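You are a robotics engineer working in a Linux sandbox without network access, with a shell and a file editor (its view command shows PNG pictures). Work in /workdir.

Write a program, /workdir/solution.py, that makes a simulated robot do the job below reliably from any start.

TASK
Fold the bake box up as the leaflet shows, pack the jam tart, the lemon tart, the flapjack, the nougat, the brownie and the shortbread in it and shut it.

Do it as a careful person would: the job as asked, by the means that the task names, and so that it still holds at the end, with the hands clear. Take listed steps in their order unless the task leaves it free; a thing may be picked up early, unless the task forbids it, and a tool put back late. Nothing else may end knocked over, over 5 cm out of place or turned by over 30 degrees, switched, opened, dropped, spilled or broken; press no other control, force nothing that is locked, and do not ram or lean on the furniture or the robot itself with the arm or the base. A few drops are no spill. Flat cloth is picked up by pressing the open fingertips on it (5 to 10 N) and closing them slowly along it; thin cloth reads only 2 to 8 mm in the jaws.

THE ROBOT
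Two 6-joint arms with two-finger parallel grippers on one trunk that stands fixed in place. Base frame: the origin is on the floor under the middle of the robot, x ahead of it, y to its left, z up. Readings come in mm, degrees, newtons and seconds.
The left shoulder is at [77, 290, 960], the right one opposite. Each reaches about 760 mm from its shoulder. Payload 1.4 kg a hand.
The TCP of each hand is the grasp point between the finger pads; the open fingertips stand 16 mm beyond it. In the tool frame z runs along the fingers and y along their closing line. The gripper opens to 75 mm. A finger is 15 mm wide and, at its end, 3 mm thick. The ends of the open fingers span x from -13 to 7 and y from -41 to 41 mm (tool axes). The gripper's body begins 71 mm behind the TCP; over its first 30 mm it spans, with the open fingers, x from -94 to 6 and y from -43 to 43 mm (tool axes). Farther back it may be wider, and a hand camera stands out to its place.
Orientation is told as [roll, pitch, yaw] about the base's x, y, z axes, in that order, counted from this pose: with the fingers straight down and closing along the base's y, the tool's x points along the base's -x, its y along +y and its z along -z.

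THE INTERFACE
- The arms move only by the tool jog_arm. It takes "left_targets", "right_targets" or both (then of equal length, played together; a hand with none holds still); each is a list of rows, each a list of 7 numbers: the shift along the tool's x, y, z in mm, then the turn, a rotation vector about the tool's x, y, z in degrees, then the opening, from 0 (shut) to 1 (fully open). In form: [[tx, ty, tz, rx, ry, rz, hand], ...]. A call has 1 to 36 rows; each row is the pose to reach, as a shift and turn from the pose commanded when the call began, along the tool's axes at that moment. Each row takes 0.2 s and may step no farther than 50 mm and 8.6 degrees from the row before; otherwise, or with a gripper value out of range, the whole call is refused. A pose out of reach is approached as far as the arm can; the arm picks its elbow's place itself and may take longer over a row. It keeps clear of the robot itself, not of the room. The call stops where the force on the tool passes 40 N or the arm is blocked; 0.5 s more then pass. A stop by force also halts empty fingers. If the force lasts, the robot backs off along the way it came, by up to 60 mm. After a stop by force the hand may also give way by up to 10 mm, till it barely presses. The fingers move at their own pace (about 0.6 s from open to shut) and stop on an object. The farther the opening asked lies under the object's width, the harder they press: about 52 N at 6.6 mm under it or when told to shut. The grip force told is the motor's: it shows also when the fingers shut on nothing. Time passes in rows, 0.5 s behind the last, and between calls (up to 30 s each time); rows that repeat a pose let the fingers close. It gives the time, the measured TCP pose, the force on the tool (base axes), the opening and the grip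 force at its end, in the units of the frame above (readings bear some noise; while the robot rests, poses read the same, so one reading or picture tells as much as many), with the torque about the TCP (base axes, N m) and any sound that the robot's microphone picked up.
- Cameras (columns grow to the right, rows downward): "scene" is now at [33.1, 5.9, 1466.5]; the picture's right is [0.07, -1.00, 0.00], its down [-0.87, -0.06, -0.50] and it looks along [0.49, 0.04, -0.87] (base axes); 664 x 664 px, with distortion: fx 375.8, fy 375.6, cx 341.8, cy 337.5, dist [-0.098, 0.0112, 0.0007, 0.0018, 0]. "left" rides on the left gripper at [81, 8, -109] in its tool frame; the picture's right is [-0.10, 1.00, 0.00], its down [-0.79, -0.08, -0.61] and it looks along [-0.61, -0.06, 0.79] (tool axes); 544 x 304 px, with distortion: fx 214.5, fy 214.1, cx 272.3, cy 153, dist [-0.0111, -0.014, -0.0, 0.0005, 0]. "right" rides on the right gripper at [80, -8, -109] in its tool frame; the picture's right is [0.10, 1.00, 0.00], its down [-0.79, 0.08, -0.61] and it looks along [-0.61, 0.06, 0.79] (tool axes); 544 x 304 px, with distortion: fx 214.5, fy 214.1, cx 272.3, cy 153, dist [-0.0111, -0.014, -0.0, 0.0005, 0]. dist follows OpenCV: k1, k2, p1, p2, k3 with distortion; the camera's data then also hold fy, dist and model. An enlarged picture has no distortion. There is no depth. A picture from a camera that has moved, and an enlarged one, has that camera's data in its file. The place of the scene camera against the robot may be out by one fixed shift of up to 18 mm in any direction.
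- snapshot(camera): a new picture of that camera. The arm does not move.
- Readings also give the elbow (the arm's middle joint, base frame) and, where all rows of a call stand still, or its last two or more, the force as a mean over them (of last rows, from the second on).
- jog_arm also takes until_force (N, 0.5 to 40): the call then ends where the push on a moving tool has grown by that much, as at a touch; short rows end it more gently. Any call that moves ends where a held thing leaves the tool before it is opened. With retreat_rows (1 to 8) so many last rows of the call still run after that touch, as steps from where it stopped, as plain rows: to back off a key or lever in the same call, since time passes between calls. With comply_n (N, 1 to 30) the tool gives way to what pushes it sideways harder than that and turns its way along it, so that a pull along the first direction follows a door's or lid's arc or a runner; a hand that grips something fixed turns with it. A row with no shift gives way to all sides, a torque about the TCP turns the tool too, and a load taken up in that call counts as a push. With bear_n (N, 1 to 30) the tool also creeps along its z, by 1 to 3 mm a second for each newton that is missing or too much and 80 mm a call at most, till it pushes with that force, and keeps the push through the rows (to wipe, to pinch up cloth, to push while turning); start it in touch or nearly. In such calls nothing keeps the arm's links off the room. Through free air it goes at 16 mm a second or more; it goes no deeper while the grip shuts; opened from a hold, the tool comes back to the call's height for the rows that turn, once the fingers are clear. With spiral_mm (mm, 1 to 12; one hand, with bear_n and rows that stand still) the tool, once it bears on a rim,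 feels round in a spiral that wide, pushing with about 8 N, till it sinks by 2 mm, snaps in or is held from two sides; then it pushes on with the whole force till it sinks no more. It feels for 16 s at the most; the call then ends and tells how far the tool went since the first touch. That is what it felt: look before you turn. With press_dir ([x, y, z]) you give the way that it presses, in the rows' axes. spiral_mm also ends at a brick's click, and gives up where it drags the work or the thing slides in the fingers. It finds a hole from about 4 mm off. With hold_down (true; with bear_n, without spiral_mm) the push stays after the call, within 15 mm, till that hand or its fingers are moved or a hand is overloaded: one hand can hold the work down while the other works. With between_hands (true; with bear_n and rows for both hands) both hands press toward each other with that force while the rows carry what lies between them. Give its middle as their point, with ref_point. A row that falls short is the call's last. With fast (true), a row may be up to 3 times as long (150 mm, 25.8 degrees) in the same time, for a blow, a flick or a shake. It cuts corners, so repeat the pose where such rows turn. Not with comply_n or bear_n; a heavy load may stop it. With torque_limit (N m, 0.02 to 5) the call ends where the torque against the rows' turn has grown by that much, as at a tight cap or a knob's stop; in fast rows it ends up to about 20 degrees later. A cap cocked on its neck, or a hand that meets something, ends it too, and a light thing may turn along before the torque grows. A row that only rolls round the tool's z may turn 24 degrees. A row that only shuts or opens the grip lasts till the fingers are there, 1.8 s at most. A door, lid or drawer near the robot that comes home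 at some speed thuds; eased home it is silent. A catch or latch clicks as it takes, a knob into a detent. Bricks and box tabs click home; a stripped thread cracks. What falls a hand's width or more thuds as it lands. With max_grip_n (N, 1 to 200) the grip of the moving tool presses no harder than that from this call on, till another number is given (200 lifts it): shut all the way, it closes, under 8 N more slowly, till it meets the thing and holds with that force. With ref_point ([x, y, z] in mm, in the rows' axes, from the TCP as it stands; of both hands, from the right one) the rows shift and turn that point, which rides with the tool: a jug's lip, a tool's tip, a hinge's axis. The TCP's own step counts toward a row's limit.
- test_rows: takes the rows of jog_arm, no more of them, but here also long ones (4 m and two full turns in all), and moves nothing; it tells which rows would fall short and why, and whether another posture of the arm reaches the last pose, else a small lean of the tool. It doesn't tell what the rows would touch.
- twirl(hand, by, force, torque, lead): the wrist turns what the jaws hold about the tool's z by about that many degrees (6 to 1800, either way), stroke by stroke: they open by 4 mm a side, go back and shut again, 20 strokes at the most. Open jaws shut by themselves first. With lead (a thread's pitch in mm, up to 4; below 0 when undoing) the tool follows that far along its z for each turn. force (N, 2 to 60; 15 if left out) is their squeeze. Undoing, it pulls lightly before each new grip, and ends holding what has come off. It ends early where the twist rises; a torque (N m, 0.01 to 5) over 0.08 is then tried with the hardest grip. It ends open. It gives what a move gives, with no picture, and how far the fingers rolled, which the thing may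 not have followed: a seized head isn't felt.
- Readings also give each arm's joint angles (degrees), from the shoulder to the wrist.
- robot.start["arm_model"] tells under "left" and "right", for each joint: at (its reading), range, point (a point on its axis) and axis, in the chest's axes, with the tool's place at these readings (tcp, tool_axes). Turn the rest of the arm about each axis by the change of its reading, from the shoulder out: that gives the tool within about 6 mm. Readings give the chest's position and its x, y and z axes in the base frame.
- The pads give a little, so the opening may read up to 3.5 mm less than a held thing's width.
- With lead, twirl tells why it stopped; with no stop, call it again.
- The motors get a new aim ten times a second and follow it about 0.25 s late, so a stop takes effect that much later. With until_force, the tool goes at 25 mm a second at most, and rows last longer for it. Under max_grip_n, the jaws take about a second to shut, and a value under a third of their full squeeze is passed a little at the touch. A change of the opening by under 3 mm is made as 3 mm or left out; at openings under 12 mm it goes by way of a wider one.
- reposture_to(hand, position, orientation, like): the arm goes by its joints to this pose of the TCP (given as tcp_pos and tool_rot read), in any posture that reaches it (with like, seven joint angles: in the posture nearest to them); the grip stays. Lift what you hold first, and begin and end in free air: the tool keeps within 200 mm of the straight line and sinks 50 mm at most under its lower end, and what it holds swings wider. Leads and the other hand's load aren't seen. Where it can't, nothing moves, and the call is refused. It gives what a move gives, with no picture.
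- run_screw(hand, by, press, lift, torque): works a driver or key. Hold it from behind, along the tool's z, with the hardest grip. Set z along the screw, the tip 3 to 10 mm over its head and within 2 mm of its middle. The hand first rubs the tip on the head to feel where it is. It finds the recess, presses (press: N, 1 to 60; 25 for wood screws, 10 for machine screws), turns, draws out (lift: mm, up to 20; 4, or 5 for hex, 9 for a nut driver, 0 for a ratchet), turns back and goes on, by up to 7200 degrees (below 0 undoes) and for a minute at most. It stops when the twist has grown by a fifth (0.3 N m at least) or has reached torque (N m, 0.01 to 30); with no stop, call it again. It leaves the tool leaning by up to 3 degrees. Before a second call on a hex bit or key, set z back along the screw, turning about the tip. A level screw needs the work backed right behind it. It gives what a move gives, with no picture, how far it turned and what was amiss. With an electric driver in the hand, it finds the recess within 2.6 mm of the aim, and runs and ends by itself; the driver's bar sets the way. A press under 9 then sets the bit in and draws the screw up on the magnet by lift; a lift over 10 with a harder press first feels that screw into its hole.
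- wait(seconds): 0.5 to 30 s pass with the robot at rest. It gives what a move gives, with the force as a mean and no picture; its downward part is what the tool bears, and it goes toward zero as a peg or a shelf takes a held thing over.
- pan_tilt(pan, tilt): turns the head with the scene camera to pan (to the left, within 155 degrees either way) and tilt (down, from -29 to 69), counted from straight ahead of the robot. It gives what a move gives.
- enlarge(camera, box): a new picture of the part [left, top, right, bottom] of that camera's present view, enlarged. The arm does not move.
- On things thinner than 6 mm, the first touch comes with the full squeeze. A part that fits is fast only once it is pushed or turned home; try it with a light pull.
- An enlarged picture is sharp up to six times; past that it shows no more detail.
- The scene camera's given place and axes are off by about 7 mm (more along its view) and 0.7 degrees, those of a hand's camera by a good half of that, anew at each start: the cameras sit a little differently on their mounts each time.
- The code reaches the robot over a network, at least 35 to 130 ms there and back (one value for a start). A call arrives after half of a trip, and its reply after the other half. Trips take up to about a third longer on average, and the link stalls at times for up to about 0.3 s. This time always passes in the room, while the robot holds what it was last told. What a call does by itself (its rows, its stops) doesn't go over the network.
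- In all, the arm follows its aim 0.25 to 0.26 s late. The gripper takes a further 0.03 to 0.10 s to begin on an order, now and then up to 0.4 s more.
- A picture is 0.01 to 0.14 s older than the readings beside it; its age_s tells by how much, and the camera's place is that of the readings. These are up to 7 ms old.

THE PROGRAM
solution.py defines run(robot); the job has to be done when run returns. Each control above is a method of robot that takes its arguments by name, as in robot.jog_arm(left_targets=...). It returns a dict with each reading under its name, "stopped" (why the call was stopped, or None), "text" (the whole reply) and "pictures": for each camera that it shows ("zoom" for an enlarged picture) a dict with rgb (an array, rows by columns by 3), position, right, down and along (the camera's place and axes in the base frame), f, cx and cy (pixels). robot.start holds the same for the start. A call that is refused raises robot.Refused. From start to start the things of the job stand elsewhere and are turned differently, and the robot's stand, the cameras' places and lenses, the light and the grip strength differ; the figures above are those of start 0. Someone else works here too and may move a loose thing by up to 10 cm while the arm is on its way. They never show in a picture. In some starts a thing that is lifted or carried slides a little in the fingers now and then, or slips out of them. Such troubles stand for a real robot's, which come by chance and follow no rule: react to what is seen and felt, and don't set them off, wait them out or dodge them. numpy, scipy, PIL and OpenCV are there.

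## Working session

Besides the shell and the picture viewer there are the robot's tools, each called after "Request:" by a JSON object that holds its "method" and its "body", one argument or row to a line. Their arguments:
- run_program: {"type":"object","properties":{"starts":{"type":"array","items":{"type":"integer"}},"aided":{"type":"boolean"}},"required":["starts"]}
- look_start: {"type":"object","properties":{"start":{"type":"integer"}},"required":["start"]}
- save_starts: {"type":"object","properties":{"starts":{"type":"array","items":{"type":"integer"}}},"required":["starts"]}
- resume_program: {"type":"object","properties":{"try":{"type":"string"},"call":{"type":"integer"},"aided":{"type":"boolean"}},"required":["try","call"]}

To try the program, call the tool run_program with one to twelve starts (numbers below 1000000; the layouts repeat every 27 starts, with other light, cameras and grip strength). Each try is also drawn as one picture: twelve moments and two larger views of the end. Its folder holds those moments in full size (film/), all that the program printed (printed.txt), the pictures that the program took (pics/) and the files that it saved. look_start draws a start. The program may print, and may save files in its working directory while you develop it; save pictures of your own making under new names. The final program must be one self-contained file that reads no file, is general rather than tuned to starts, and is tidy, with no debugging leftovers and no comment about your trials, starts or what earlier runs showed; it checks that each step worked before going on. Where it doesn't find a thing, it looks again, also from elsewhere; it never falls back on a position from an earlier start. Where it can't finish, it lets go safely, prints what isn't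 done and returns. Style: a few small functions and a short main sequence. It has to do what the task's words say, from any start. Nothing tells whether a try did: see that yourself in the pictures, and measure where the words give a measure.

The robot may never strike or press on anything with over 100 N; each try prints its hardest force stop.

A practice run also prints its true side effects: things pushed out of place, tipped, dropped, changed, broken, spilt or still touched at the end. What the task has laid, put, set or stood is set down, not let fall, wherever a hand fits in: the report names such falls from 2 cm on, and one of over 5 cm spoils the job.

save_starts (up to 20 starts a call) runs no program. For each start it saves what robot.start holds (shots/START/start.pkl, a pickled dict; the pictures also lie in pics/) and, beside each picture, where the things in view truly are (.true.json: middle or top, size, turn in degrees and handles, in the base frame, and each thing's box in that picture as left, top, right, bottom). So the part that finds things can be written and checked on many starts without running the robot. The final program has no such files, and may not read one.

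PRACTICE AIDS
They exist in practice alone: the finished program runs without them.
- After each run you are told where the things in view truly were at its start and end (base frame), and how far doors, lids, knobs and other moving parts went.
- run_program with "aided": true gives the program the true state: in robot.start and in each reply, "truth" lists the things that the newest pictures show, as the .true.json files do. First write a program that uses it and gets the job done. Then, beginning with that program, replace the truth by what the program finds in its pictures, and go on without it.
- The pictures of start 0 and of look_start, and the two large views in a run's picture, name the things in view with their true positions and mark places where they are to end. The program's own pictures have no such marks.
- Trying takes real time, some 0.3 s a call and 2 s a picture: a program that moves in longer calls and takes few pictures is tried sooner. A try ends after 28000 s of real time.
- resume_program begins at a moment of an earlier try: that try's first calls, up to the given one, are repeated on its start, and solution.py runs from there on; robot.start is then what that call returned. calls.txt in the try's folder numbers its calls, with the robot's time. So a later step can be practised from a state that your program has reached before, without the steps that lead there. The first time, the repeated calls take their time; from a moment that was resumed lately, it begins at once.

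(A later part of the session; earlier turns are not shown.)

```bash
cd /workdir; wc -l src/*.py; cat src/a_arm.py src/f_pack.py
```

```text
  287 src/a_arm.py
   97 src/b_box.py
  287 src/c_see.py
   73 src/c_seefood.py
  134 src/c_view.py
  172 src/d_plan.py
  279 src/e_fold.py
  132 src/f_pack.py
   94 src/g_shut.py
  204 src/h_job.py
 1759 total
import contextlib
import copy
import itertools
import math
import re
from typing import NamedTuple

import cv2
import numpy as np
from scipy.ndimage import gaussian_filter, map_coordinates
from scipy.optimize import least_squares
from scipy.spatial import ConvexHull
from scipy.spatial.distance import cdist
from scipy.spatial.transform import Rotation

# Lengths are in mm, angles in degrees, forces in newtons.
HANDS = ('left', 'right')
SHOULDER = {'left': np.array([60, 300, 960.0]), 'right': np.array([60, -300, 960.0])}
LIMITS = np.array([[-140, -88, 24, -88, -88, -118], [140, 118, 175, 88, 88, 118]])
STIFFNESS = np.array([80, 80, 80, 10, 10, 10]) * 1000.0
LEVERS = np.array([400, 400, 350, 220, 170, 60])
FRICTION = np.array([0.17, 0.45, 0.4, 0.3, 0.27, 0.25])
DOWN = np.diag([-1.0, 1.0, -1.0])
X, Y, UP = np.eye(3)
TIP = np.array([-2, 0, 15.5])
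TABLE, CARD = 740.0, 2.8


class Trouble(Exception):
    """A step cannot go on."""


def other(hand):
    return HANDS[hand == 'left']


def unit(v):
    return v / np.linalg.norm(v, axis=-1, keepdims=True)


def turn(axis, angle):
    """The rotation matrices about an axis, for one angle or an array of them."""
    x, y, z = axis
    K = np.array([[0, -z, y], [z, 0, -x], [-y, x, 0]]) / np.sqrt(x * x + y * y + z * z)
    a = np.radians(angle)[..., None, None]
    return np.eye(3) + np.sin(a) * K + (1 - np.cos(a)) * (K @ K)


def spun(vector):
    return Rotation.from_rotvec(vector, degrees=True).as_matrix()


def spin_of(R):
    return Rotation.from_matrix(R).as_rotvec(degrees=True)


def polar(a, b, angle):
    return a * np.cos(np.radians(angle)) + b * np.sin(np.radians(angle))


def aim(azimuth, tilt, roll):
    """The fingers point down, lean by tilt toward azimuth, and are rolled about themselves."""
    return turn(UP, azimuth) @ turn(-Y, tilt) @ turn(UP, roll) @ DOWN


def chain(hand, q):
    """The joints' places and axes, the TCP and the tool's axes at these joint angles."""
    p, R, points, axes = SHOULDER[hand], np.eye(3), [], []
    for axis, angle, link in zip((UP, Y, Y, Y, UP, X), q - [0, 0, 90, 0, 0, 0],
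                                 ((20, 0, 0), (0, 0, 264), (245, 0, 60), (74, 0, 0), (0, 0, 0), (166.3, 0, -44))):
        points.append(p)
        axes.append(R @ axis)
        R = R @ turn(axis, angle)
        p = p + R @ link
    return np.array(points), np.array(axes), p, R @ turn(Y, 90)


def forward(hand, q):
    return chain(hand, q)[2:]


def inverse(hand, p, R):
    """The joint angles of tool poses, and how many degrees each pose keeps from the nearest limit."""
    w = p - 166.3 * R[..., 2] - 44 * R[..., 0] - SHOULDER[hand]
    azimuth = np.degrees(np.arctan2(w[..., 1], w[..., 0]))
    R = turn(UP, -azimuth) @ R
    yaw = np.degrees(np.arcsin(np.clip(R[..., 1, 2], -1, 1)))
    pitch = np.arctan2(-R[..., 0, 2], -R[..., 2, 2]) + np.pi / 2
    r, h = np.hypot(w[..., 0], w[..., 1]) - 20 - 74 * np.cos(pitch), w[..., 2] + 74 * np.sin(pitch)
    d, a, b = np.minimum(np.hypot(r, h), 514.1), 264.0, 252.2
    shoulder = 90 - np.degrees(np.arctan2(h, r) + np.arccos(np.clip((a * a + d * d - b * b) / (2 * a * d), -1, 1)))
    elbow = 193.76 - np.degrees(np.arccos(np.clip((a * a + b * b - d * d) / (2 * a * b), -1, 1)))
    pitch = np.degrees(pitch)
    M = np.swapaxes(turn(Y, pitch) @ turn(UP, yaw) @ turn(Y, 90), -1, -2) @ R
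    roll = np.degrees(np.arctan2(M[..., 1, 0], M[..., 0, 0]))
    q = np.stack([azimuth, shoulder, elbow, pitch - shoulder - elbow + 90, yaw, roll], -1)
    return q, np.minimum(np.minimum(q - LIMITS[0], LIMITS[1] - q).min(-1), a + b - np.hypot(r, h))


class Pose:
    """A hand's true pose and opening, with the force that it is to exert at a point."""

    def __init__(self, point, R, gap, force=(0, 0, 0), tool_point=TIP):
        self.point, self.R, self.gap, self.force = np.array(point, float), R, gap, np.array(force, float)
        self.p, self.extra = self.point - R @ tool_point, np.zeros(6)

    def shifted(self, by, gap=None):
        return Pose(self.p + self.R @ TIP + by, self.R, self.gap if gap is None else gap)

    def finger(self, sign):
        return self.p + self.R @ (TIP + sign * self.gap / 2 * Y)

    def hull(self):
        """Points all over the hand and its camera."""
        return (HAND + self.gap / 2 * np.outer(FINGER_SIDE, Y)) @ self.R.T + self.p


def hand_shape():
    """Points on the shut hand in the tool's axes, and the way each goes as it opens."""
    points = []
    for z, x0, thick in ((15.5, -8, 3.5), (5, -15, 5), (-5, -22, 7), (-17, -31, 10), (-30, -42, 14), (-42, -52, 19), (-55, -68, 25)):
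        points += [(x, s * y, z, s) for x in np.linspace(x0, 5, 2 - x0 // 20) for s in (-1, 1) for y in (0, thick)]
    points += [(x, y, z, 0) for x in np.linspace(-94, 6, 5) for y in np.linspace(-55, 55, 5) for z in (-72, -100)]
    points += [(-44 + 32 * np.cos(a), 32 * np.sin(a), z, 0) for a in np.arange(6) * np.pi / 3 for z in (-130, -160, -190)]
    points += [(88 + x, y, -118 + z, 0) for x in (-17, 17) for y in (-22, 22) for z in (-17, 17)]
    points += [(x, 0, -149 + 0.3 * x, 0) for x in (10, 40)]
    return np.array(points)[:, :3], np.array(points)[:, 3]


HAND, FINGER_SIDE = hand_shape()
CORNERS = np.array([*itertools.product((-94, 6), (-55, 55), (-72, -100)), *itertools.product([105], (-22, 22), (-101, -135)), TIP])


def arm_balls(hand, poses):
    """Balls (x, y, z, radius) that cover the arm and its hand in these poses."""
    balls = []
    for pose in poses:
        joints = chain(hand, inverse(hand, pose.p, pose.R)[0])[0]
        line = np.vstack([np.linspace(joints[1], joints[2], 5), np.linspace(joints[2], joints[3], 6), joints[4]])
        balls += [np.c_[line, np.full(len(line), 50)], np.c_[pose.hull(), np.full(len(HAND), 3)]]
    return np.vstack(balls)


def arm_parts(hand, pose):
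    """Groups of points whose outlines cover the arm in a picture."""
    hull, joints = pose.hull(), chain(hand, inverse(hand, pose.p, pose.R)[0])[0]
    ball = 62 * np.vstack([np.eye(3), -np.eye(3), unit(np.array(list(itertools.product((-1, 1), repeat=3))))])
    links = [np.vstack([a + ball, b + ball]) for a, b in zip(joints[1:4], joints[2:5])]
    return [hull[FINGER_SIDE == 1], hull[FINGER_SIDE == -1], hull[(FINGER_SIDE == 0) & (HAND[:, 0] < 8)], hull[HAND[:, 0] > 8]] + links


def clearance(a, b):
    return (cdist(a[:, :3], b[:, :3]) - a[:, 3:] - b[:, 3]).min()


def leeway(hand, p, R):
    """How far tool poses keep from the joints' limits and from the board that the arms stand on."""
    x, z = (R[..., k, :] @ CORNERS.T + p[..., k, None] for k in (0, 2))
    return np.minimum(inverse(hand, p, R)[1], 0.8 * np.maximum(x - 182, z - 888).min(-1))


def reach(hand, poses):
    return leeway(hand, np.array([x.p for x in poses]), np.array([x.R for x in poses])).min()


def in_steps(stations, step):
    """The rows (place, axes, opening) that lead from the first station through the others, slowly near the table."""
    rows = []
    for (p0, R0, g0), (p1, R1, g1) in zip(stations, stations[1:]):
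        spin, most = spin_of(R0.T @ R1), min(step, 14 if min(p0[2], p1[2]) < TABLE + 70 else 45)
        n = int(max(np.linalg.norm(p1 - p0) / most, np.linalg.norm(spin) / min(8, step))) + 1
        rows += [(p0 + t * (p1 - p0), R0 @ spun(t * spin), g0 + t * (g1 - g0)) for t in np.arange(1, n + 1) / n]
    return rows


class Arms:
    """Moves the hands by true poses: it allows for the joints' zero errors and for their give under load."""

    def __init__(self, robot):
        self.robot, self.reply = robot, robot.start
        self.zero = {h: np.zeros(6) for h in HANDS}
        self.laden, self.clicks = False, 0
        self.lose_track()

    def lose_track(self):
        """At the start and after a stop, only the readings tell what the arms were last told."""
        self.told = {h: (*self.read(h), self.gap(h)) for h in HANDS}
        self.trail = {h: self.joints(h) - self.zero[h] for h in HANDS}
        self.unsure = set(HANDS)

    def read(self, hand):
        R = Rotation.from_euler('xyz', self.reply[hand + '_tool_rot'], degrees=True).as_matrix() @ DOWN
        return np.array(self.reply[hand + '_tcp_pos'], float), R

    def gap(self, hand):
        return self.reply[hand + '_finger_gap']

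    def joints(self, hand):
        return inverse(hand, *self.read(hand))[0] + self.zero[hand]

    def pose(self, hand):
        p, R = forward(hand, self.joints(hand))
        return Pose(p + R @ TIP, R, self.gap(hand))

    def command(self, hand, pose):
        q = inverse(hand, pose.p, pose.R)[0]
        points, axes = chain(hand, q)[:2]
        give = np.degrees(np.cross(axes, pose.point - points) @ pose.force / STIFFNESS)
        q = q - self.zero[hand]
        self.trail[hand] = np.clip(self.trail[hand], q - FRICTION, q + FRICTION)
        return (*forward(hand, np.clip(2 * q - self.trail[hand] + give + pose.extra, *0.985 * LIMITS)), pose.gap)

    def move(self, hand, way, step=30.0, **options):
        """Goes through these poses, by at most step mm in a row. A slip of card or a row that falls short does not end it."""
        rows = in_steps([self.told[hand]] + [self.command(hand, pose) for pose in way], step)
        while rows:
            due, rows = len(rows), in_steps([self.told[hand]] + rows, step)
            count, (p0, R0, _) = math.ceil(len(rows) / math.ceil(len(rows) / 36)), self.told[hand]
            targets = [[*map(float, R0.T @ (p - p0)), *map(float, spin_of(R0.T @ R)), float(np.clip(g / 75, 0, 1))] for p, R, g in rows[:count]]
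            self.reply = self.robot.jog_arm(**{hand + '_targets': targets}, **options)
            self.told[hand], stop, short = rows[count - 1], self.reply['stopped'], self.reply['text'].partition('out of reach')[2]
            self.clicks += self.reply['text'].count('click')
            if stop or short:
                self.lose_track()
                note('STOP ' + (stop or short[30:].split(chr(10))[0])[:90], hand)
                slipped = 'left the tool' in (stop or '')
                if stop and (self.laden or not slipped):
                    self.laden &= not slipped
                    raise Trouble(f'the {hand} arm was stopped: {stop}')
                count = int(re.search(r'row (\d+)', f'{stop or short} row {count}')[1])
                self.anchor(hand)
            rows = rows[max(count, len(rows) - due + 1):]

    def follow(self, hand, way, most=8.0, extra=np.zeros(6), tries=1, **options):
        """Goes pose by pose, and makes up for what the soft joints lag with up to so much more force."""
        for pose in way:
            for _ in range(tries):
                pose.extra = extra
                self.move(hand, [pose], 14, **options)
                extra = extra + 0.8 * (inverse(hand, pose.p, pose.R)[0] - self.joints(hand))
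                extra = extra / max(1, np.abs(np.radians(extra) * STIFFNESS / LEVERS).max() / most)
                if np.linalg.norm(self.pose(hand).p - pose.p) < 7:
                    break
        return extra

    def way_to(self, hand, goal, height):
        """The poses that lead up, across by the joints, and down to the goal."""
        def raised(pose, most=np.inf):
            high = pose.shifted(np.clip(TABLE + height - pose.point[2], 0, most) * UP)
            home = unit((SHOULDER[hand] - high.p) * [1, 1, 0])
            for _ in range(15):
                if inverse(hand, high.p, high.R)[0][2] < LIMITS[0, 2] + 3:
                    high = high.shifted(8 * home)
            return high
        here = self.pose(hand).shifted(0 * UP, self.told[hand][2])
        start, end = (inverse(hand, pose.p, pose.R)[0] for pose in (raised(here), raised(goal)))
        across = [forward(hand, q) for q in np.linspace(start, end, int(np.abs(start - end).max() / 7) + 2)]
        return [raised(here, 60), raised(here)] + [raised(Pose(p + R @ TIP, R, goal.gap)) for p, R in across[1:]] + [raised(goal, 60), goal]

    def travel(self, hand, goal, height=130):
        """Goes to the goal over the top of things, and slowly where it is low."""
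        way, idle = self.way_to(hand, goal, height), arm_balls(other(hand), [self.pose(other(hand))])
        room = [clearance(arm_balls(hand, [pose]), idle) for pose in way]
        if min(room) < min(12, room[0] - 3):
            raise Trouble(f'the other arm is in the way of the {hand} one')
        self.move(hand, way, 45)

    def park(self, *hands):
        for hand in hands:
            if np.linalg.norm(self.pose(hand).p - PARKED[hand].p) > 30:
                self.travel(hand, PARKED[hand])
            if hand in self.unsure:
                self.anchor(hand)

    def anchor(self, hand):
        """Rows count from the pose last commanded, which only an absolute move makes known."""
        p, R = self.told[hand][:2]
        self.reply = self.robot.reposture_to(hand=hand, position=p.tolist(), like=list(self.reply[hand + '_joint angles']),
                                             orientation=Rotation.from_matrix(R @ DOWN).as_euler('xyz', degrees=True).tolist())
        self.unsure.discard(hand)

    def wait(self, seconds):
        self.reply = self.robot.wait(seconds=seconds)


# From here the hands' cameras overlook the box, and the arms hide nothing from the head.
PARKED = {'left': Pose([254, 495, 995], aim(-25, 31, 8), 75), 'right': Pose([310, -350, 1075], aim(25, 34, 5), 75)}


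PAD, PLAY = np.array([-3, 0, 11.0]), 20


def pick_pose(name, spot, twist, lean):
    """The open jaws round a pastry that lies at the spot."""
    length, width, height = FOOD[name][:3]
    return Pose(spot[:3] + height / 2 * UP, aim(spot[3] + twist, lean, 0), PLAY + (length if twist % 180 else width), tool_point=PAD)


def best_pick(job, hand, name, liked=15, facing=None):
    """How well this hand can take the pastry, and in which style."""
    things = np.vstack([job.box.balls()] + [[*(spot[:3] + 9 * UP), 21] for n, spot in job.food.items() if n != name])
    options = []
    for twist, lean in itertools.product(range(0, 360, 15 if 'tart' in name else 90), range(-20, 46, 5)):
        pose = pick_pose(name, job.food[name], twist, lean)
        cost = 0.3 * abs(lean - liked) + (FOOD[name].length + PLAY - pose.gap) + 2 * max(0, 6 - room_round(pose, things))
        cost += 0 if facing is None else 0.2 * np.linalg.norm(spin_of(facing.T @ pose.R))
        options.append((min(reach(hand, [pose, pose.shifted(50 * UP)]), 20) - cost, (twist, lean)))
    return max(options)


def in_box(box, spot):
    """A spot's coordinates (u, v) on the box's base, or None where it lies outside."""
    R, t = box.frame('base')
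    place = ((spot[:3] - t) @ R)[:2]
    return place if np.all(np.abs(place) < [88, 74]) else None


def free_slot(job, name):
    """The pastry's own slot, or the nearest free place where another pastry has come to lie on it."""
    places = np.array([FOOD[name].slot, *itertools.product(range(-54, 55, 6), range(-36, 37, 6))])
    room = cdist(places, [*job.packed.values(), (999, 999)]).min(1)
    return places[np.argmax(np.minimum(room, 46) - 0.03 * np.linalg.norm(places - places[0], axis=1))]


def slot_pose(box, name, slot, twist, lean, gap):
    return Pose(box.at(*slot, CARD + FOOD[name].height / 2), aim(box.place[2] + twist, lean, 0), gap, tool_point=PAD)


def slot_work(box, name, slot, hand, liked):
    """The ways to set a pastry down, at best with the lean that it was taken with."""
    def keys(box, *style):
        return [slot_pose(box, name, slot, *style, FOOD[name].length + 6).shifted(height * UP) for height in (0, 62)]
    styles = {(twist, lean): 0.5 * abs(lean - liked) for twist in range(0, 360, 90) for lean in range(-5, 41, 5)}
    return Work(box, keys, styles, (), hands=[hand])


def close_lightly(arms, hand, pose, name):
    """Closes the jaws by position, to a ninth under the pastry's size, as a grip by force would overshoot and dent it."""
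    size = pose.gap - PLAY
    for gap in [size + 3, *(0.89 * size - 3.3 * np.arange(4))]:
        pose.gap = gap
        arms.move(hand, [pose], max_grip_n=200)
        arms.wait(0.5)
        if gap < size and arms.reply[hand + '_finger_force'] > 1:
            note('  took %s - - %.1f' % (name, size - arms.gap(hand)), hand)
            return pose.shifted(0 * UP)
    raise Trouble(f'the {name} is not between the fingers')


def pick_up(job, hand, name, lean):
    """Looks at a pastry from above, feels for what it stands on and takes it in a light grip. Gives the pose and its lean."""
    arms = job.arms
    above = pick_pose(name, job.food[name], *best_pick(job, hand, name, lean)[1]).shifted(50 * UP, 75)
    arms.travel(hand, above)
    sight = job.look_at_food(hand, name)
    style = best_pick(job, hand, name, lean, above.R)[1]
    pose = pick_pose(name, job.food[name], *style)
    lag = arms.follow(hand, [pose.shifted(35 * UP), pose.shifted(22 * UP)], 3)
    arms.follow(hand, [pose.shifted(-11 * UP)], 3, lag)
    higher = np.clip(arms.pose(hand).p[2] - pose.p[2] + 5, -6, 14)
    note('  felt %.1f' % higher)
    pose = pose.shifted(higher * sight / max(sight[2], 0.35) - 1.5 * UP)
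    arms.follow(hand, [pose, pose], 3, lag)
    return close_lightly(arms, hand, pose, name), style[1]


def set_down(arms, hand, pose):
    """Lowers a pastry and opens the fingers just as it lands."""
    lag = arms.follow(hand, [pose.shifted(height * UP) for height in (55, 30, 14)], 3)
    way = [pose.shifted(0 * UP)] + [pose.shifted(0 * UP, arms.gap(hand) + 10)] * 4
    way[0].extra = way[1].extra = lag
    note('  put', hand)
    arms.laden = False
    arms.move(hand, way[:1] + way + [way[1].shifted(60 * UP)], 7)


def best_carrier(job, name, slot):
    """The work at the slot for the hand that best reaches the pastry."""
    options = []
    for hand in HANDS:
        score, (_, lean) = best_pick(job, hand, name)
        work = slot_work(job.box, name, slot, hand, lean)
        options += [(score + 0.1 * plan_here(work, job.box)[0], hand, work)] * int(score > -15)
    note('picks %s' % [(round(o[0]), o[1]) for o in options])
    if not options:
        raise Trouble(f'no hand reaches the {name}')
    return max(options)[2]


def carry(job, name, slot):
    """Carries a pastry to its slot, just over the walls. If the box is not ready for it, it is put back."""
    arms = job.arms
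    hand, style = job.stage(best_carrier(job, name, slot))
    taken, lean = pick_up(job, hand, name, style[1])
    arms.laden, goal = True, slot_pose(job.box, name, slot, *style, taken.gap)
    try:
        arms.travel(hand, goal.shifted(70 * UP), 80)
        job.check_box()
        set_down(arms, hand, goal.shifted(0.2 * abs(lean - style[1]) * UP))
    except Trouble:
        if arms.laden:
            arms.travel(hand, taken.shifted(70 * UP), 80)
            set_down(arms, hand, taken)
        raise
    finally:
        arms.laden = False


def pack(job, name):
    """Puts a pastry in the box, unless it lies there, and sees to it that it has not stayed behind."""
    slot = in_box(job.box, job.find_food(name)[name])
    if slot is None:
        slot = free_slot(job, name)
        carry(job, name, slot)
        job.food[name] = np.r_[job.box.at(*slot), 0]
        now = job.find_food().get(name)
        if now is not None and in_box(job.box, now) is None:
            raise Trouble(f'the {name} has not come along')
    job.packed[name] = slot
```

```bash
cd /workdir; cat src/h_job.py; cat dev.py; cat sm.sh lg.sh; cat my/gj.py
```

```text
TRIES = 4


class Job:
    """The robot, what it knows of the box, the table and the pastries, and the hand that holds the box down."""

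    def __init__(self, robot):
        self.robot, self.arms = robot, Arms(robot)
        self.cameras = Cameras(self.arms)
        self.box = self.table = self.held = None
        self.food, self.packed, self.creases_at_work, self.locked = {}, {}, (), []

    def survey(self):
        """Parks the arms and measures the box's place and its creases with all three cameras."""
        self.clear(*HANDS)
        for box, *spans in ((self.box,), (self.box, 132, 38), (self.box.but(place=(430, 150, 0)), 264, 180)):
            if spans:
                box = match([self.cameras.enlarged('scene', self.table.grid[self.table.top > 0])], box, SLACK[:9], (), *spans)[1]
            views = self.cameras.watch(box)
            seen, box = match(views, box, SLACK, self.creases_at_work, 36, 8)
            if agreement(seen, box) > 0.65:
                doubted = [name for name in box.loose() if name not in self.locked and agreement(seen, box, [name]) < 0.45]
                seen, box = match_creases(seen, box, SLACK, doubted[:2])
                keep('survey', views, self.box, seen, box, [*self.creases_at_work, *doubted])
                self.box = box.but(dict.fromkeys(self.locked, 90))
                return
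            keep('survey', views, self.box, seen, box, self.creases_at_work)
        raise Trouble('the box is not to be seen')

    def suppose(self, name, angle):
        """Tells the next survey at which angle a crease should be now."""
        self.box = self.box.but({name: self.box.angles[name] + angle - self.box.bend(name)})

    def expect(self, name, least):
        if self.box.bend(name) < least:
            raise Trouble(f'the {name} does not stay folded')

    def find_food(self, *names):
        """The spots of the pastries in sight. Where the head does not see the named ones, it looks farther, and then the hands do."""
        self.clear(*HANDS)
        packed = {name: np.r_[self.box.at(*slot), 0] for name, slot in self.packed.items()}
        near = np.vstack([level_grid(spot[:3], 125, 125) for spot in [*self.food.values(), self.box.at(0, 0)]])
        for camera, grid in [('scene', near)] * bool(self.food) + [(camera, level_grid((450, 0, TABLE), 400, 200)) for camera in CAMERAS]:
            view = self.cameras.enlarged(camera, grid.reshape(-1, 3))
            found = find_food(view, self.table.on_top, self.food, packed)
            keep('food', view, found, self.food)
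            if set(names) <= set(found):
                self.food |= found
                return found
        raise Trouble(f'the {names[0]} is not to be seen')

    def look_at_food(self, hand, name):
        """Finds a pastry anew from the hand above it, and gives the way from there to the camera."""
        view, was = balanced(self.cameras.whole(hand)), self.food[name]
        score, spot = fit_pastry(view, name, fit_pastry(view, name, was, 39)[1], 9)
        keep('food', view, {name: spot}, was)
        if score < -0.08 or np.abs(spot - was)[:2].max() > 36:
            raise Trouble(f'the {name} is not where it was')
        self.food = {n: there + (spot - was) * [1, 1, 0, 0] for n, there in self.food.items()} | {name: spot}
        return unit(view.eye - spot[:3] - 10 * UP)

    def hover(self, hand, pose):
        """Brings a hand to rest straight above the pose, clear of the box, and checks that the box is still there."""
        self.arms.travel(hand, pose.shifted(max(20, TABLE + 68 - pose.point[2]) * UP), self.box.height() + 50)
        self.check_box()

    def check_box(self):
        view = self.cameras.enlarged('scene', self.box.footprint())
        keep('check', [view], self.box, agreement([view], self.box, reach=5))
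        if agreement([view], self.box, reach=5) < 0.45:
            raise Trouble('the box is not where it was')

    def hold(self, hand, style):
        pin = pin_pose(self.box, *style)
        self.hover(hand, pin)
        self.held = hand, pin
        self.arms.move(hand, [pin.shifted(height * UP) for height in (8, 4, 0, -3)] + [pin], 12)

    def clear(self, *hands):
        """Takes these hands off the box and out of the way; the one that holds it goes last."""
        holder, pin = self.held or (None, None)
        self.arms.park(*(hand for hand in hands if hand != holder))
        if holder in hands:
            self.held = None
            self.arms.move(holder, [pin.shifted(0 * UP), pin.shifted(30 * UP)], 12)
            self.arms.park(holder)

    def slide(self, shift, hand, style):
        """Slides and turns the box by so much (x, y, yaw)."""
        keys = slide_work(self.box).keys
        way = [keys(self.box.but(place=on), *style) for on in np.linspace(self.box.place, self.box.place + shift, 12)]
        self.hover(hand, way[0][0])
        self.arms.move(hand, way[0][:1] * 3 + way[0][1:] * 6, 12, max_grip_n=15)
        if style[0] in SIDES and not 1 < self.arms.gap(hand) < 6:
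            raise Trouble('the fingers do not close on the side wall')
        self.arms.move(hand, [poses[1] for poses in way + way[-1:]], 12)
        note('  slid', hand)
        self.box, last = self.box.but(place=self.box.place + shift), way[-1][0].shifted(0 * UP)
        self.arms.move(hand, [last] * 3 + [last.shifted(55 * UP)], 14)
        self.survey()

    def plan(self, work, *creases):
        """A good plan for the work on these creases. Where that needs it, the box is slid to a better place first."""
        self.clear(*HANDS)
        self.creases_at_work, plan = (), plan_here(work, self.box)
        for _ in range(4):
            score, move = plan_move(work, self.box, self.table) if plan[0] < 14 else (plan[0], None)
            if score < max(plan[0] + 4, -6):
                break
            note('plan %.0f -> %.0f %s' % (plan[0], score, move))
            self.slide(*move)
            plan = plan_here(work, self.box)
        note('plan %.0f %s %s %s' % plan)
        if plan[0] < -6:
            raise Trouble('no hand reaches the box there')
        self.creases_at_work = creases
        return plan[1:]

    def stage(self, work, *creases):
        """Plans the work, and has the other hand pin the box where the work asks for that."""
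        hand, style, pin = self.plan(work, *creases)
        if work.helper:
            self.hold(other(hand), pin)
        return hand, style

    def let_go(self):
        for hand in HANDS:
            self.arms.move(hand, [self.arms.pose(hand).shifted(0 * UP, min(75, self.arms.gap(hand) + 16))] * 3)
        self.clear(*HANDS)

    def do(self, step, *details):
        """Takes a step. After trouble the hands let go, the box is looked at afresh and the step is taken again."""
        for again in range(TRIES):
            try:
                if again:
                    self.let_go()
                    if self.box:
                        self.survey()
                note('== %s %s' % (step.__name__, details))
                return step(self, *details)
            except (Trouble, self.robot.Refused) as trouble:
                reason = trouble
                note('TROUBLE %s' % trouble)
        raise Trouble(reason)


def get_ready(job):
    """Finds the blank, calibrates the arms and cameras on it, and maps the table."""
    job.arms.park(*HANDS)
    for pan, tilt in ((6, 62), (22, 56), (-10, 66)):
        job.robot.pan_tilt(pan=pan, tilt=tilt)
        seen, blank = match([job.cameras.whole('scene')], Box((430, 150, 0)), (20, 20, 5, 0, 0, 15, 0.7, 0.7, 0), (), 264, 180)
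        if agreement(seen, blank) > 0.7:
            break
    else:
        raise Trouble('the blank is not to be seen')
    blank, errors = calibration(list(sightings(job.cameras, blank)), blank)
    for hand, (zero, mount) in errors.items():
        job.arms.zero[hand], job.cameras.mounts[hand] = zero, mount
        job.arms.move(hand, [PARKED[hand]])
    job.cameras.align(blank)
    job.box, job.table = blank, TableMap(job.cameras.parked['scene'], blank)
    job.find_food()


def easiest_first(job, work, names):
    names = list(names)
    while names:
        yield names.pop(np.argmax([plan_here(work(job.box, name), job.box)[0] for name in names]))


def steps(job):
    """The job's steps, in the leaflet's order."""
    yield get_ready,
    for side in easiest_first(job, flap_work, SIDES):
        yield fold_flap, side, 85
    for ear in easiest_first(job, ear_work, EARS):
        yield fold_ear, ear
    yield fold_flap, 'wall top', 38
    yield raise_front,
    for side in SIDES:
        yield square_side, side
    yield lock_front,
    for wing in easiest_first(job, flap_work, WINGS):
        yield fold_flap, wing, 86
    yield fold_flap, 'lid flap', 45
    yield raise_back,
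    for pastry in FOOD:
        yield pack, pastry
    yield shut,


def run(robot):
    job = Job(robot)
    for step, *details in steps(job):
        try:
            job.do(step, *details)
        except Trouble as trouble:
            print('Not done from this step on:', step.__name__.replace('_', ' '), *details[:1], f'({trouble})')
            with contextlib.suppress(Trouble, robot.Refused):
                job.let_go()
            return
import os; os.environ['OMP_NUM_THREADS']=os.environ['OPENBLAS_NUM_THREADS']='1'
import core
from core import *
import pickle,glob,time,traceback
cv2.setNumThreads(1)
np.set_printoptions(precision=1, suppress=True, linewidth=200)
def truth(r): return {t['name']: t for t in r.get('truth', [])}
def tangles(r): return {n[9:]: t['now'] for n, t in truth(r).items() if 'now' in t}
SHORT={n:''.join(w[0] for w in n.split()).upper() for n in PANELS}; SHORT['lid']='LID'
class D: job=None; last={}; place=None; n=0; angles={}; true=None; food={}; log=None; calls=0; help=False; off=None; trace=None; step=0; texts=set()
def out(*a): print(*a,file=D.log,flush=True)
def note(tag,h=None):
    A=D.job.arms; an=D.angles
    ch=' '.join('%s %.0f'%(SHORT[n],a) for n,a in an.items() if abs(a-D.last.get(n,0))>1.5)
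    D.last.update({n:a for n,a in an.items() if abs(a-D.last.get(n,0))>1.5})
    pl=''
    if D.true is not None and (D.place is None or np.abs(D.true-D.place).max()>2.5): D.place=D.true; pl=str(D.true.round().astype(int))
    out('%3.0f #%d'%(A.reply['time_s'],D.calls)+(time.strftime(' %H:%M') if tag[:2] in('==','EN') else ''),tag,'|',ch,pl,'' if h is None else 'g %.1f f %.0f'%(A.gap(h),A.reply[h+'_finger_force']))
    if tag.startswith('==') and D.job.box: save_state(tag)
def save_state(tag):
    j=D.job; c=j.cameras
    if not os.path.exists('fixed.state'): pickle.dump(dict(zero=j.arms.zero,mounts=c.mounts,trims=c.trims,parked={k:slim(v) for k,v in c.parked.items()},table=j.table),open('fixed.state','wb'))
    pickle.dump(dict(tag=tag,time=j.arms.reply['time_s'],clicks=j.arms.clicks,off=D.off,job={k:v for k,v in vars(j).items() if k not in('robot','arms','cameras','table')}),open('%04d_%.1f.state'%(D.calls,j.arms.reply['time_s']),'wb'))
def slim(x):
    if isinstance(x,list): return [slim(y) for y in x]
    if not isinstance(x,View): return x
    return dict(picture=dict(x.picture),eye=x.eye,axes=x.axes,mask=np.packbits(np.isnan(x.white)),tool=(x.in_tool.eye,x.in_tool.axes) if hasattr(x,'in_tool') else None)
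def fat(x):
    if isinstance(x,list): return [fat(y) for y in x]
    if isinstance(x,Box): return Box(x.place,x.angles)
    if not (isinstance(x,dict) and 'picture' in x): return x
    v=View(x['picture']); v.eye,v.axes=x['eye'],x['axes']; v.white[np.unpackbits(x['mask'])[:v.white.size].reshape(v.white.shape)>0]=np.nan
    if x['tool']: v.in_tool=copy.copy(v); v.in_tool.eye,v.in_tool.axes=x['tool']
    return v
def load(f):
    d=pickle.load(open(f,'rb')); d['args']=[fat(x) for x in d['args']]; return d
def keep(kind,*args):
    A=D.job.arms
    if kind=='check' and args[2]>.7: return
    pickle.dump(dict(args=[slim(x) for x in args],true=D.true,angles=dict(D.angles),food=dict(D.food),locked=list(D.job.locked),work=D.job.creases_at_work),open('%03d_%s.pkl'%(D.n,kind),'wb'))
    if kind in('align','survey'):
        views,_,seen,box,names=args; true=Box(box.place,D.angles); e=box.place-(0 if D.true is None else D.true[:3])
        if kind=='align' and D.true is not None: D.off=args[1].place-D.true[:3]
        bad=[n for n in PANELS if D.angles and abs(box.bend(n)-true.bend(n))>7 and n not in D.job.locked]
        note('  %s%d %.2f %s %s'%(kind[0],D.n,agreement(seen,box),(e-(0 if D.off is None else D.off)).round().astype(int),' '.join('%s%s=%.0f'%('!'*(n in bad),SHORT[n],box.angles[n]) for n in PANELS if n in names or n in bad)))
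    if kind=='check': note('  check%d %.2f'%(D.n,args[2]))
    if kind=='food':
        note('  food%d '%D.n+' '.join('%s%s'%(n[:2],np.r_[s[:2]-D.food[n][:2]-(0 if D.off is None else D.off[:2]),0 if 'tart' in n else (s[3]-D.food[n][3]+90)%180-90].round().astype(int) if n in D.food else s.astype(int)) for n,s in args[1].items() if n not in D.job.packed))
    D.n+=1
core.note=note; core.keep=keep
plain_survey=Job.survey
def survey(self):
    if not (D.help and D.angles): return plain_survey(self)
    try: plain_survey(self)
    except Trouble as t:
        if 'seen' not in str(t): raise
    true=Box(D.true[:3]+D.off,D.angles)
    bad=[n for n in PANELS if abs(self.box.angles[n]-true.angles[n])>7 and n not in self.locked]
    self.box=self.box.but({n:true.angles[n] for n in bad},true.place if np.abs((self.box.place-true.place+180)%360-180).max()>8 else None)
Job.survey=survey
def hear(r,name='',kw={}):
    D.angles.update(tangles(r)); t=truth(r); b=t.get('bake box')
    if b: D.true=np.array([*b['centre'][:2],b['yaw'],b['tilt']])
    D.food.update({n:np.array([*x['centre'],x['yaw']]) for n,x in t.items() if n in FOOD})
    pickle.dump((D.calls,name,{k:v for k,v in r.items() if k.split('_')[0] in('left','right','time','stopped')},tangles(r),D.true,{n:D.food[n] for n in t if n in FOOD}),D.trace); D.trace.flush()
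    for l in r.get('text','').split('\n'):
        k=re.sub(r'[-\d.,\[\] ]+','',l)
        if any(w in l for w in ('sound','hear','click','thud')): out('   ',l[:150])
        elif k not in D.texts and 'row' in l: D.texts.add(k); out('   TEXT',l[:250])
    return r
def listen(robot):
    for name in ('jog_arm','snapshot','wait','enlarge','reposture_to','pan_tilt'):
        def wrapped(f=getattr(robot,name),name=name,**kw):
            D.calls+=1; return hear(f(**kw),name,kw)
        setattr(robot,name,wrapped)
def begin(robot):
    D.log=open('log.txt','w'); D.trace=open('trace.bin','wb'); listen(robot); hear(robot.start); D.t0=robot.start.get('time_s')
    if 'left_tcp_pos' not in robot.start: robot.start=robot.wait(seconds=.5)
    job=D.job=Job(robot); core.zoom=zoom
    return job
def restore(job,f):
    s=pickle.load(open(f,'rb')); x=pickle.load(open(os.path.dirname(f)+'/fixed.state','rb')); c=job.cameras
    job.arms.zero,c.mounts,c.trims,c.parked,job.table=x['zero'],x['mounts'],x['trims'],{k:fat(v) for k,v in x['parked'].items()},x['table']
    vars(job).update(s['job']); job.box=fat(job.box); job.arms.clicks=s['clicks']; D.off=s['off']; job.arms.lose_track(); out('restored',f,s['tag'])
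def zoom(job,tag='',cameras=('scene',)):
    for c in cameras: job.cameras.enlarged(c,np.vstack([job.box.at(u,v,h) for u in(-130,130) for v in(-140,140) for h in(0,150)]))
    note('  '+tag)
def guarded(f,*a):
    try: f(*a)
    except Exception: out(traceback.format_exc()); print('CRASH',traceback.format_exc().split(chr(10))[-2])
    note('END cpu %.0f %s'%(time.process_time(),{SHORT[n]:round(a) for n,a in D.angles.items()}))
def run(robot,help=False,steps=None):
    job=begin(robot); core.Job=lambda r:job; D.help=help
    if steps: core.steps=steps
    guarded(core.run,robot)
def resume(robot,runs,first=None,help=True,steps=None):
    """finds the saved state with this time and pose and goes on from its step"""
    job=begin(robot); core.Job=lambda r:job; D.help=help
    fs=[f for r in runs for f in glob.glob('/workdir/runs/%03d_*/*_*.state'%r) if abs(float(f.split('_')[-1][:-6])-D.t0)<25]
    def far(f):
        s=pickle.load(open(f,'rb')); return abs(s['time']-D.t0)+(0 if D.true is None else np.abs(s['job']['box'].place-s['off']-D.true[:3]).sum())
    f=min(fs,key=far); restore(job,f); tag=first or pickle.load(open(f,'rb'))['tag']; out(time.ctime()); plain=core.steps
    core.steps=steps or (lambda job: itertools.dropwhile(lambda s: not tag.startswith('== %s %s'%(s[0].__name__,str(tuple(s[1:2]))[:-2])),plain(job)))
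    guarded(core.run,robot); out(time.ctime())
def stop(job): pass
for d in runs/$(printf %03d $1)_*; do echo "${d##*start}: short $(grep -c 'STOP  can' $d/log.txt) $(grep END $d/log.txt | grep -o -E "'(LID|LF|BW|WT|[LR]LW|[LR]BE)': -?[0-9]+" | tr -d "':" | sort | tr '\n' ' ')"; grep -E "TROUBLE" $d/log.txt | cut -c1-150 | head -6; done
#!/bin/bash
# lg.sh run start from-pattern count
awk -v p="$3" '$0~p{f=1} f' runs/$(printf %03d $1)_start$2/log.txt | sed -e 's/array//; s/np.float64//g; s/[()'"'"',]//g; s/  */ /g; s/ | *$//; s/\[ /[/g' | cut -c1-${5:-130} | head -${4:-60}
import pickle,glob,sys,re,numpy as np
def trace(f):
    f=open(f,'rb')
    while True:
        try: yield pickle.load(f)
        except EOFError: return
for d in sorted(glob.glob('../runs/%03d_*'%int(sys.argv[1]))):
    T={n:(name,r,f) for n,name,r,a,b,f in trace(d+'/trace.bin')}
    for m in re.finditer(r'#(\d+) +took (\w+(?: tart)?) \S+ \S+ (\S+) .* g (\S+)',open(d+'/log.txt').read()):
        n=int(m[1]); size=float(m[3])+float(m[4]); h=min(('left','right'),key=lambda h:T[n][1][h+'_finger_gap'])
        row=[]
        for k in range(n-3,n+9):
            r=T[k][1]
            if h+'_finger_gap' not in r or T[k][0]=='enlarge': continue
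            c=size-r[h+'_finger_gap']
            if k>n and c<0: break
            row.append((c,'%.1f/%.0f@%.0f%s'%(c,r[h+'_finger_force'],r[h+'_tcp_pos'][2]-T[n][1][h+'_tcp_pos'][2],'(%.1fs)'%(r['time_s']-T[k-1][1]['time_s']) if k==n-1 else '')))
        cs=[c for c,_ in row[3:]]
        if len(sys.argv)>2 or np.ptp(cs)>1 or max(cs)>7.2: print(d.split('start')[1],m[2][:2],' '.join(s for _,s in row))
```

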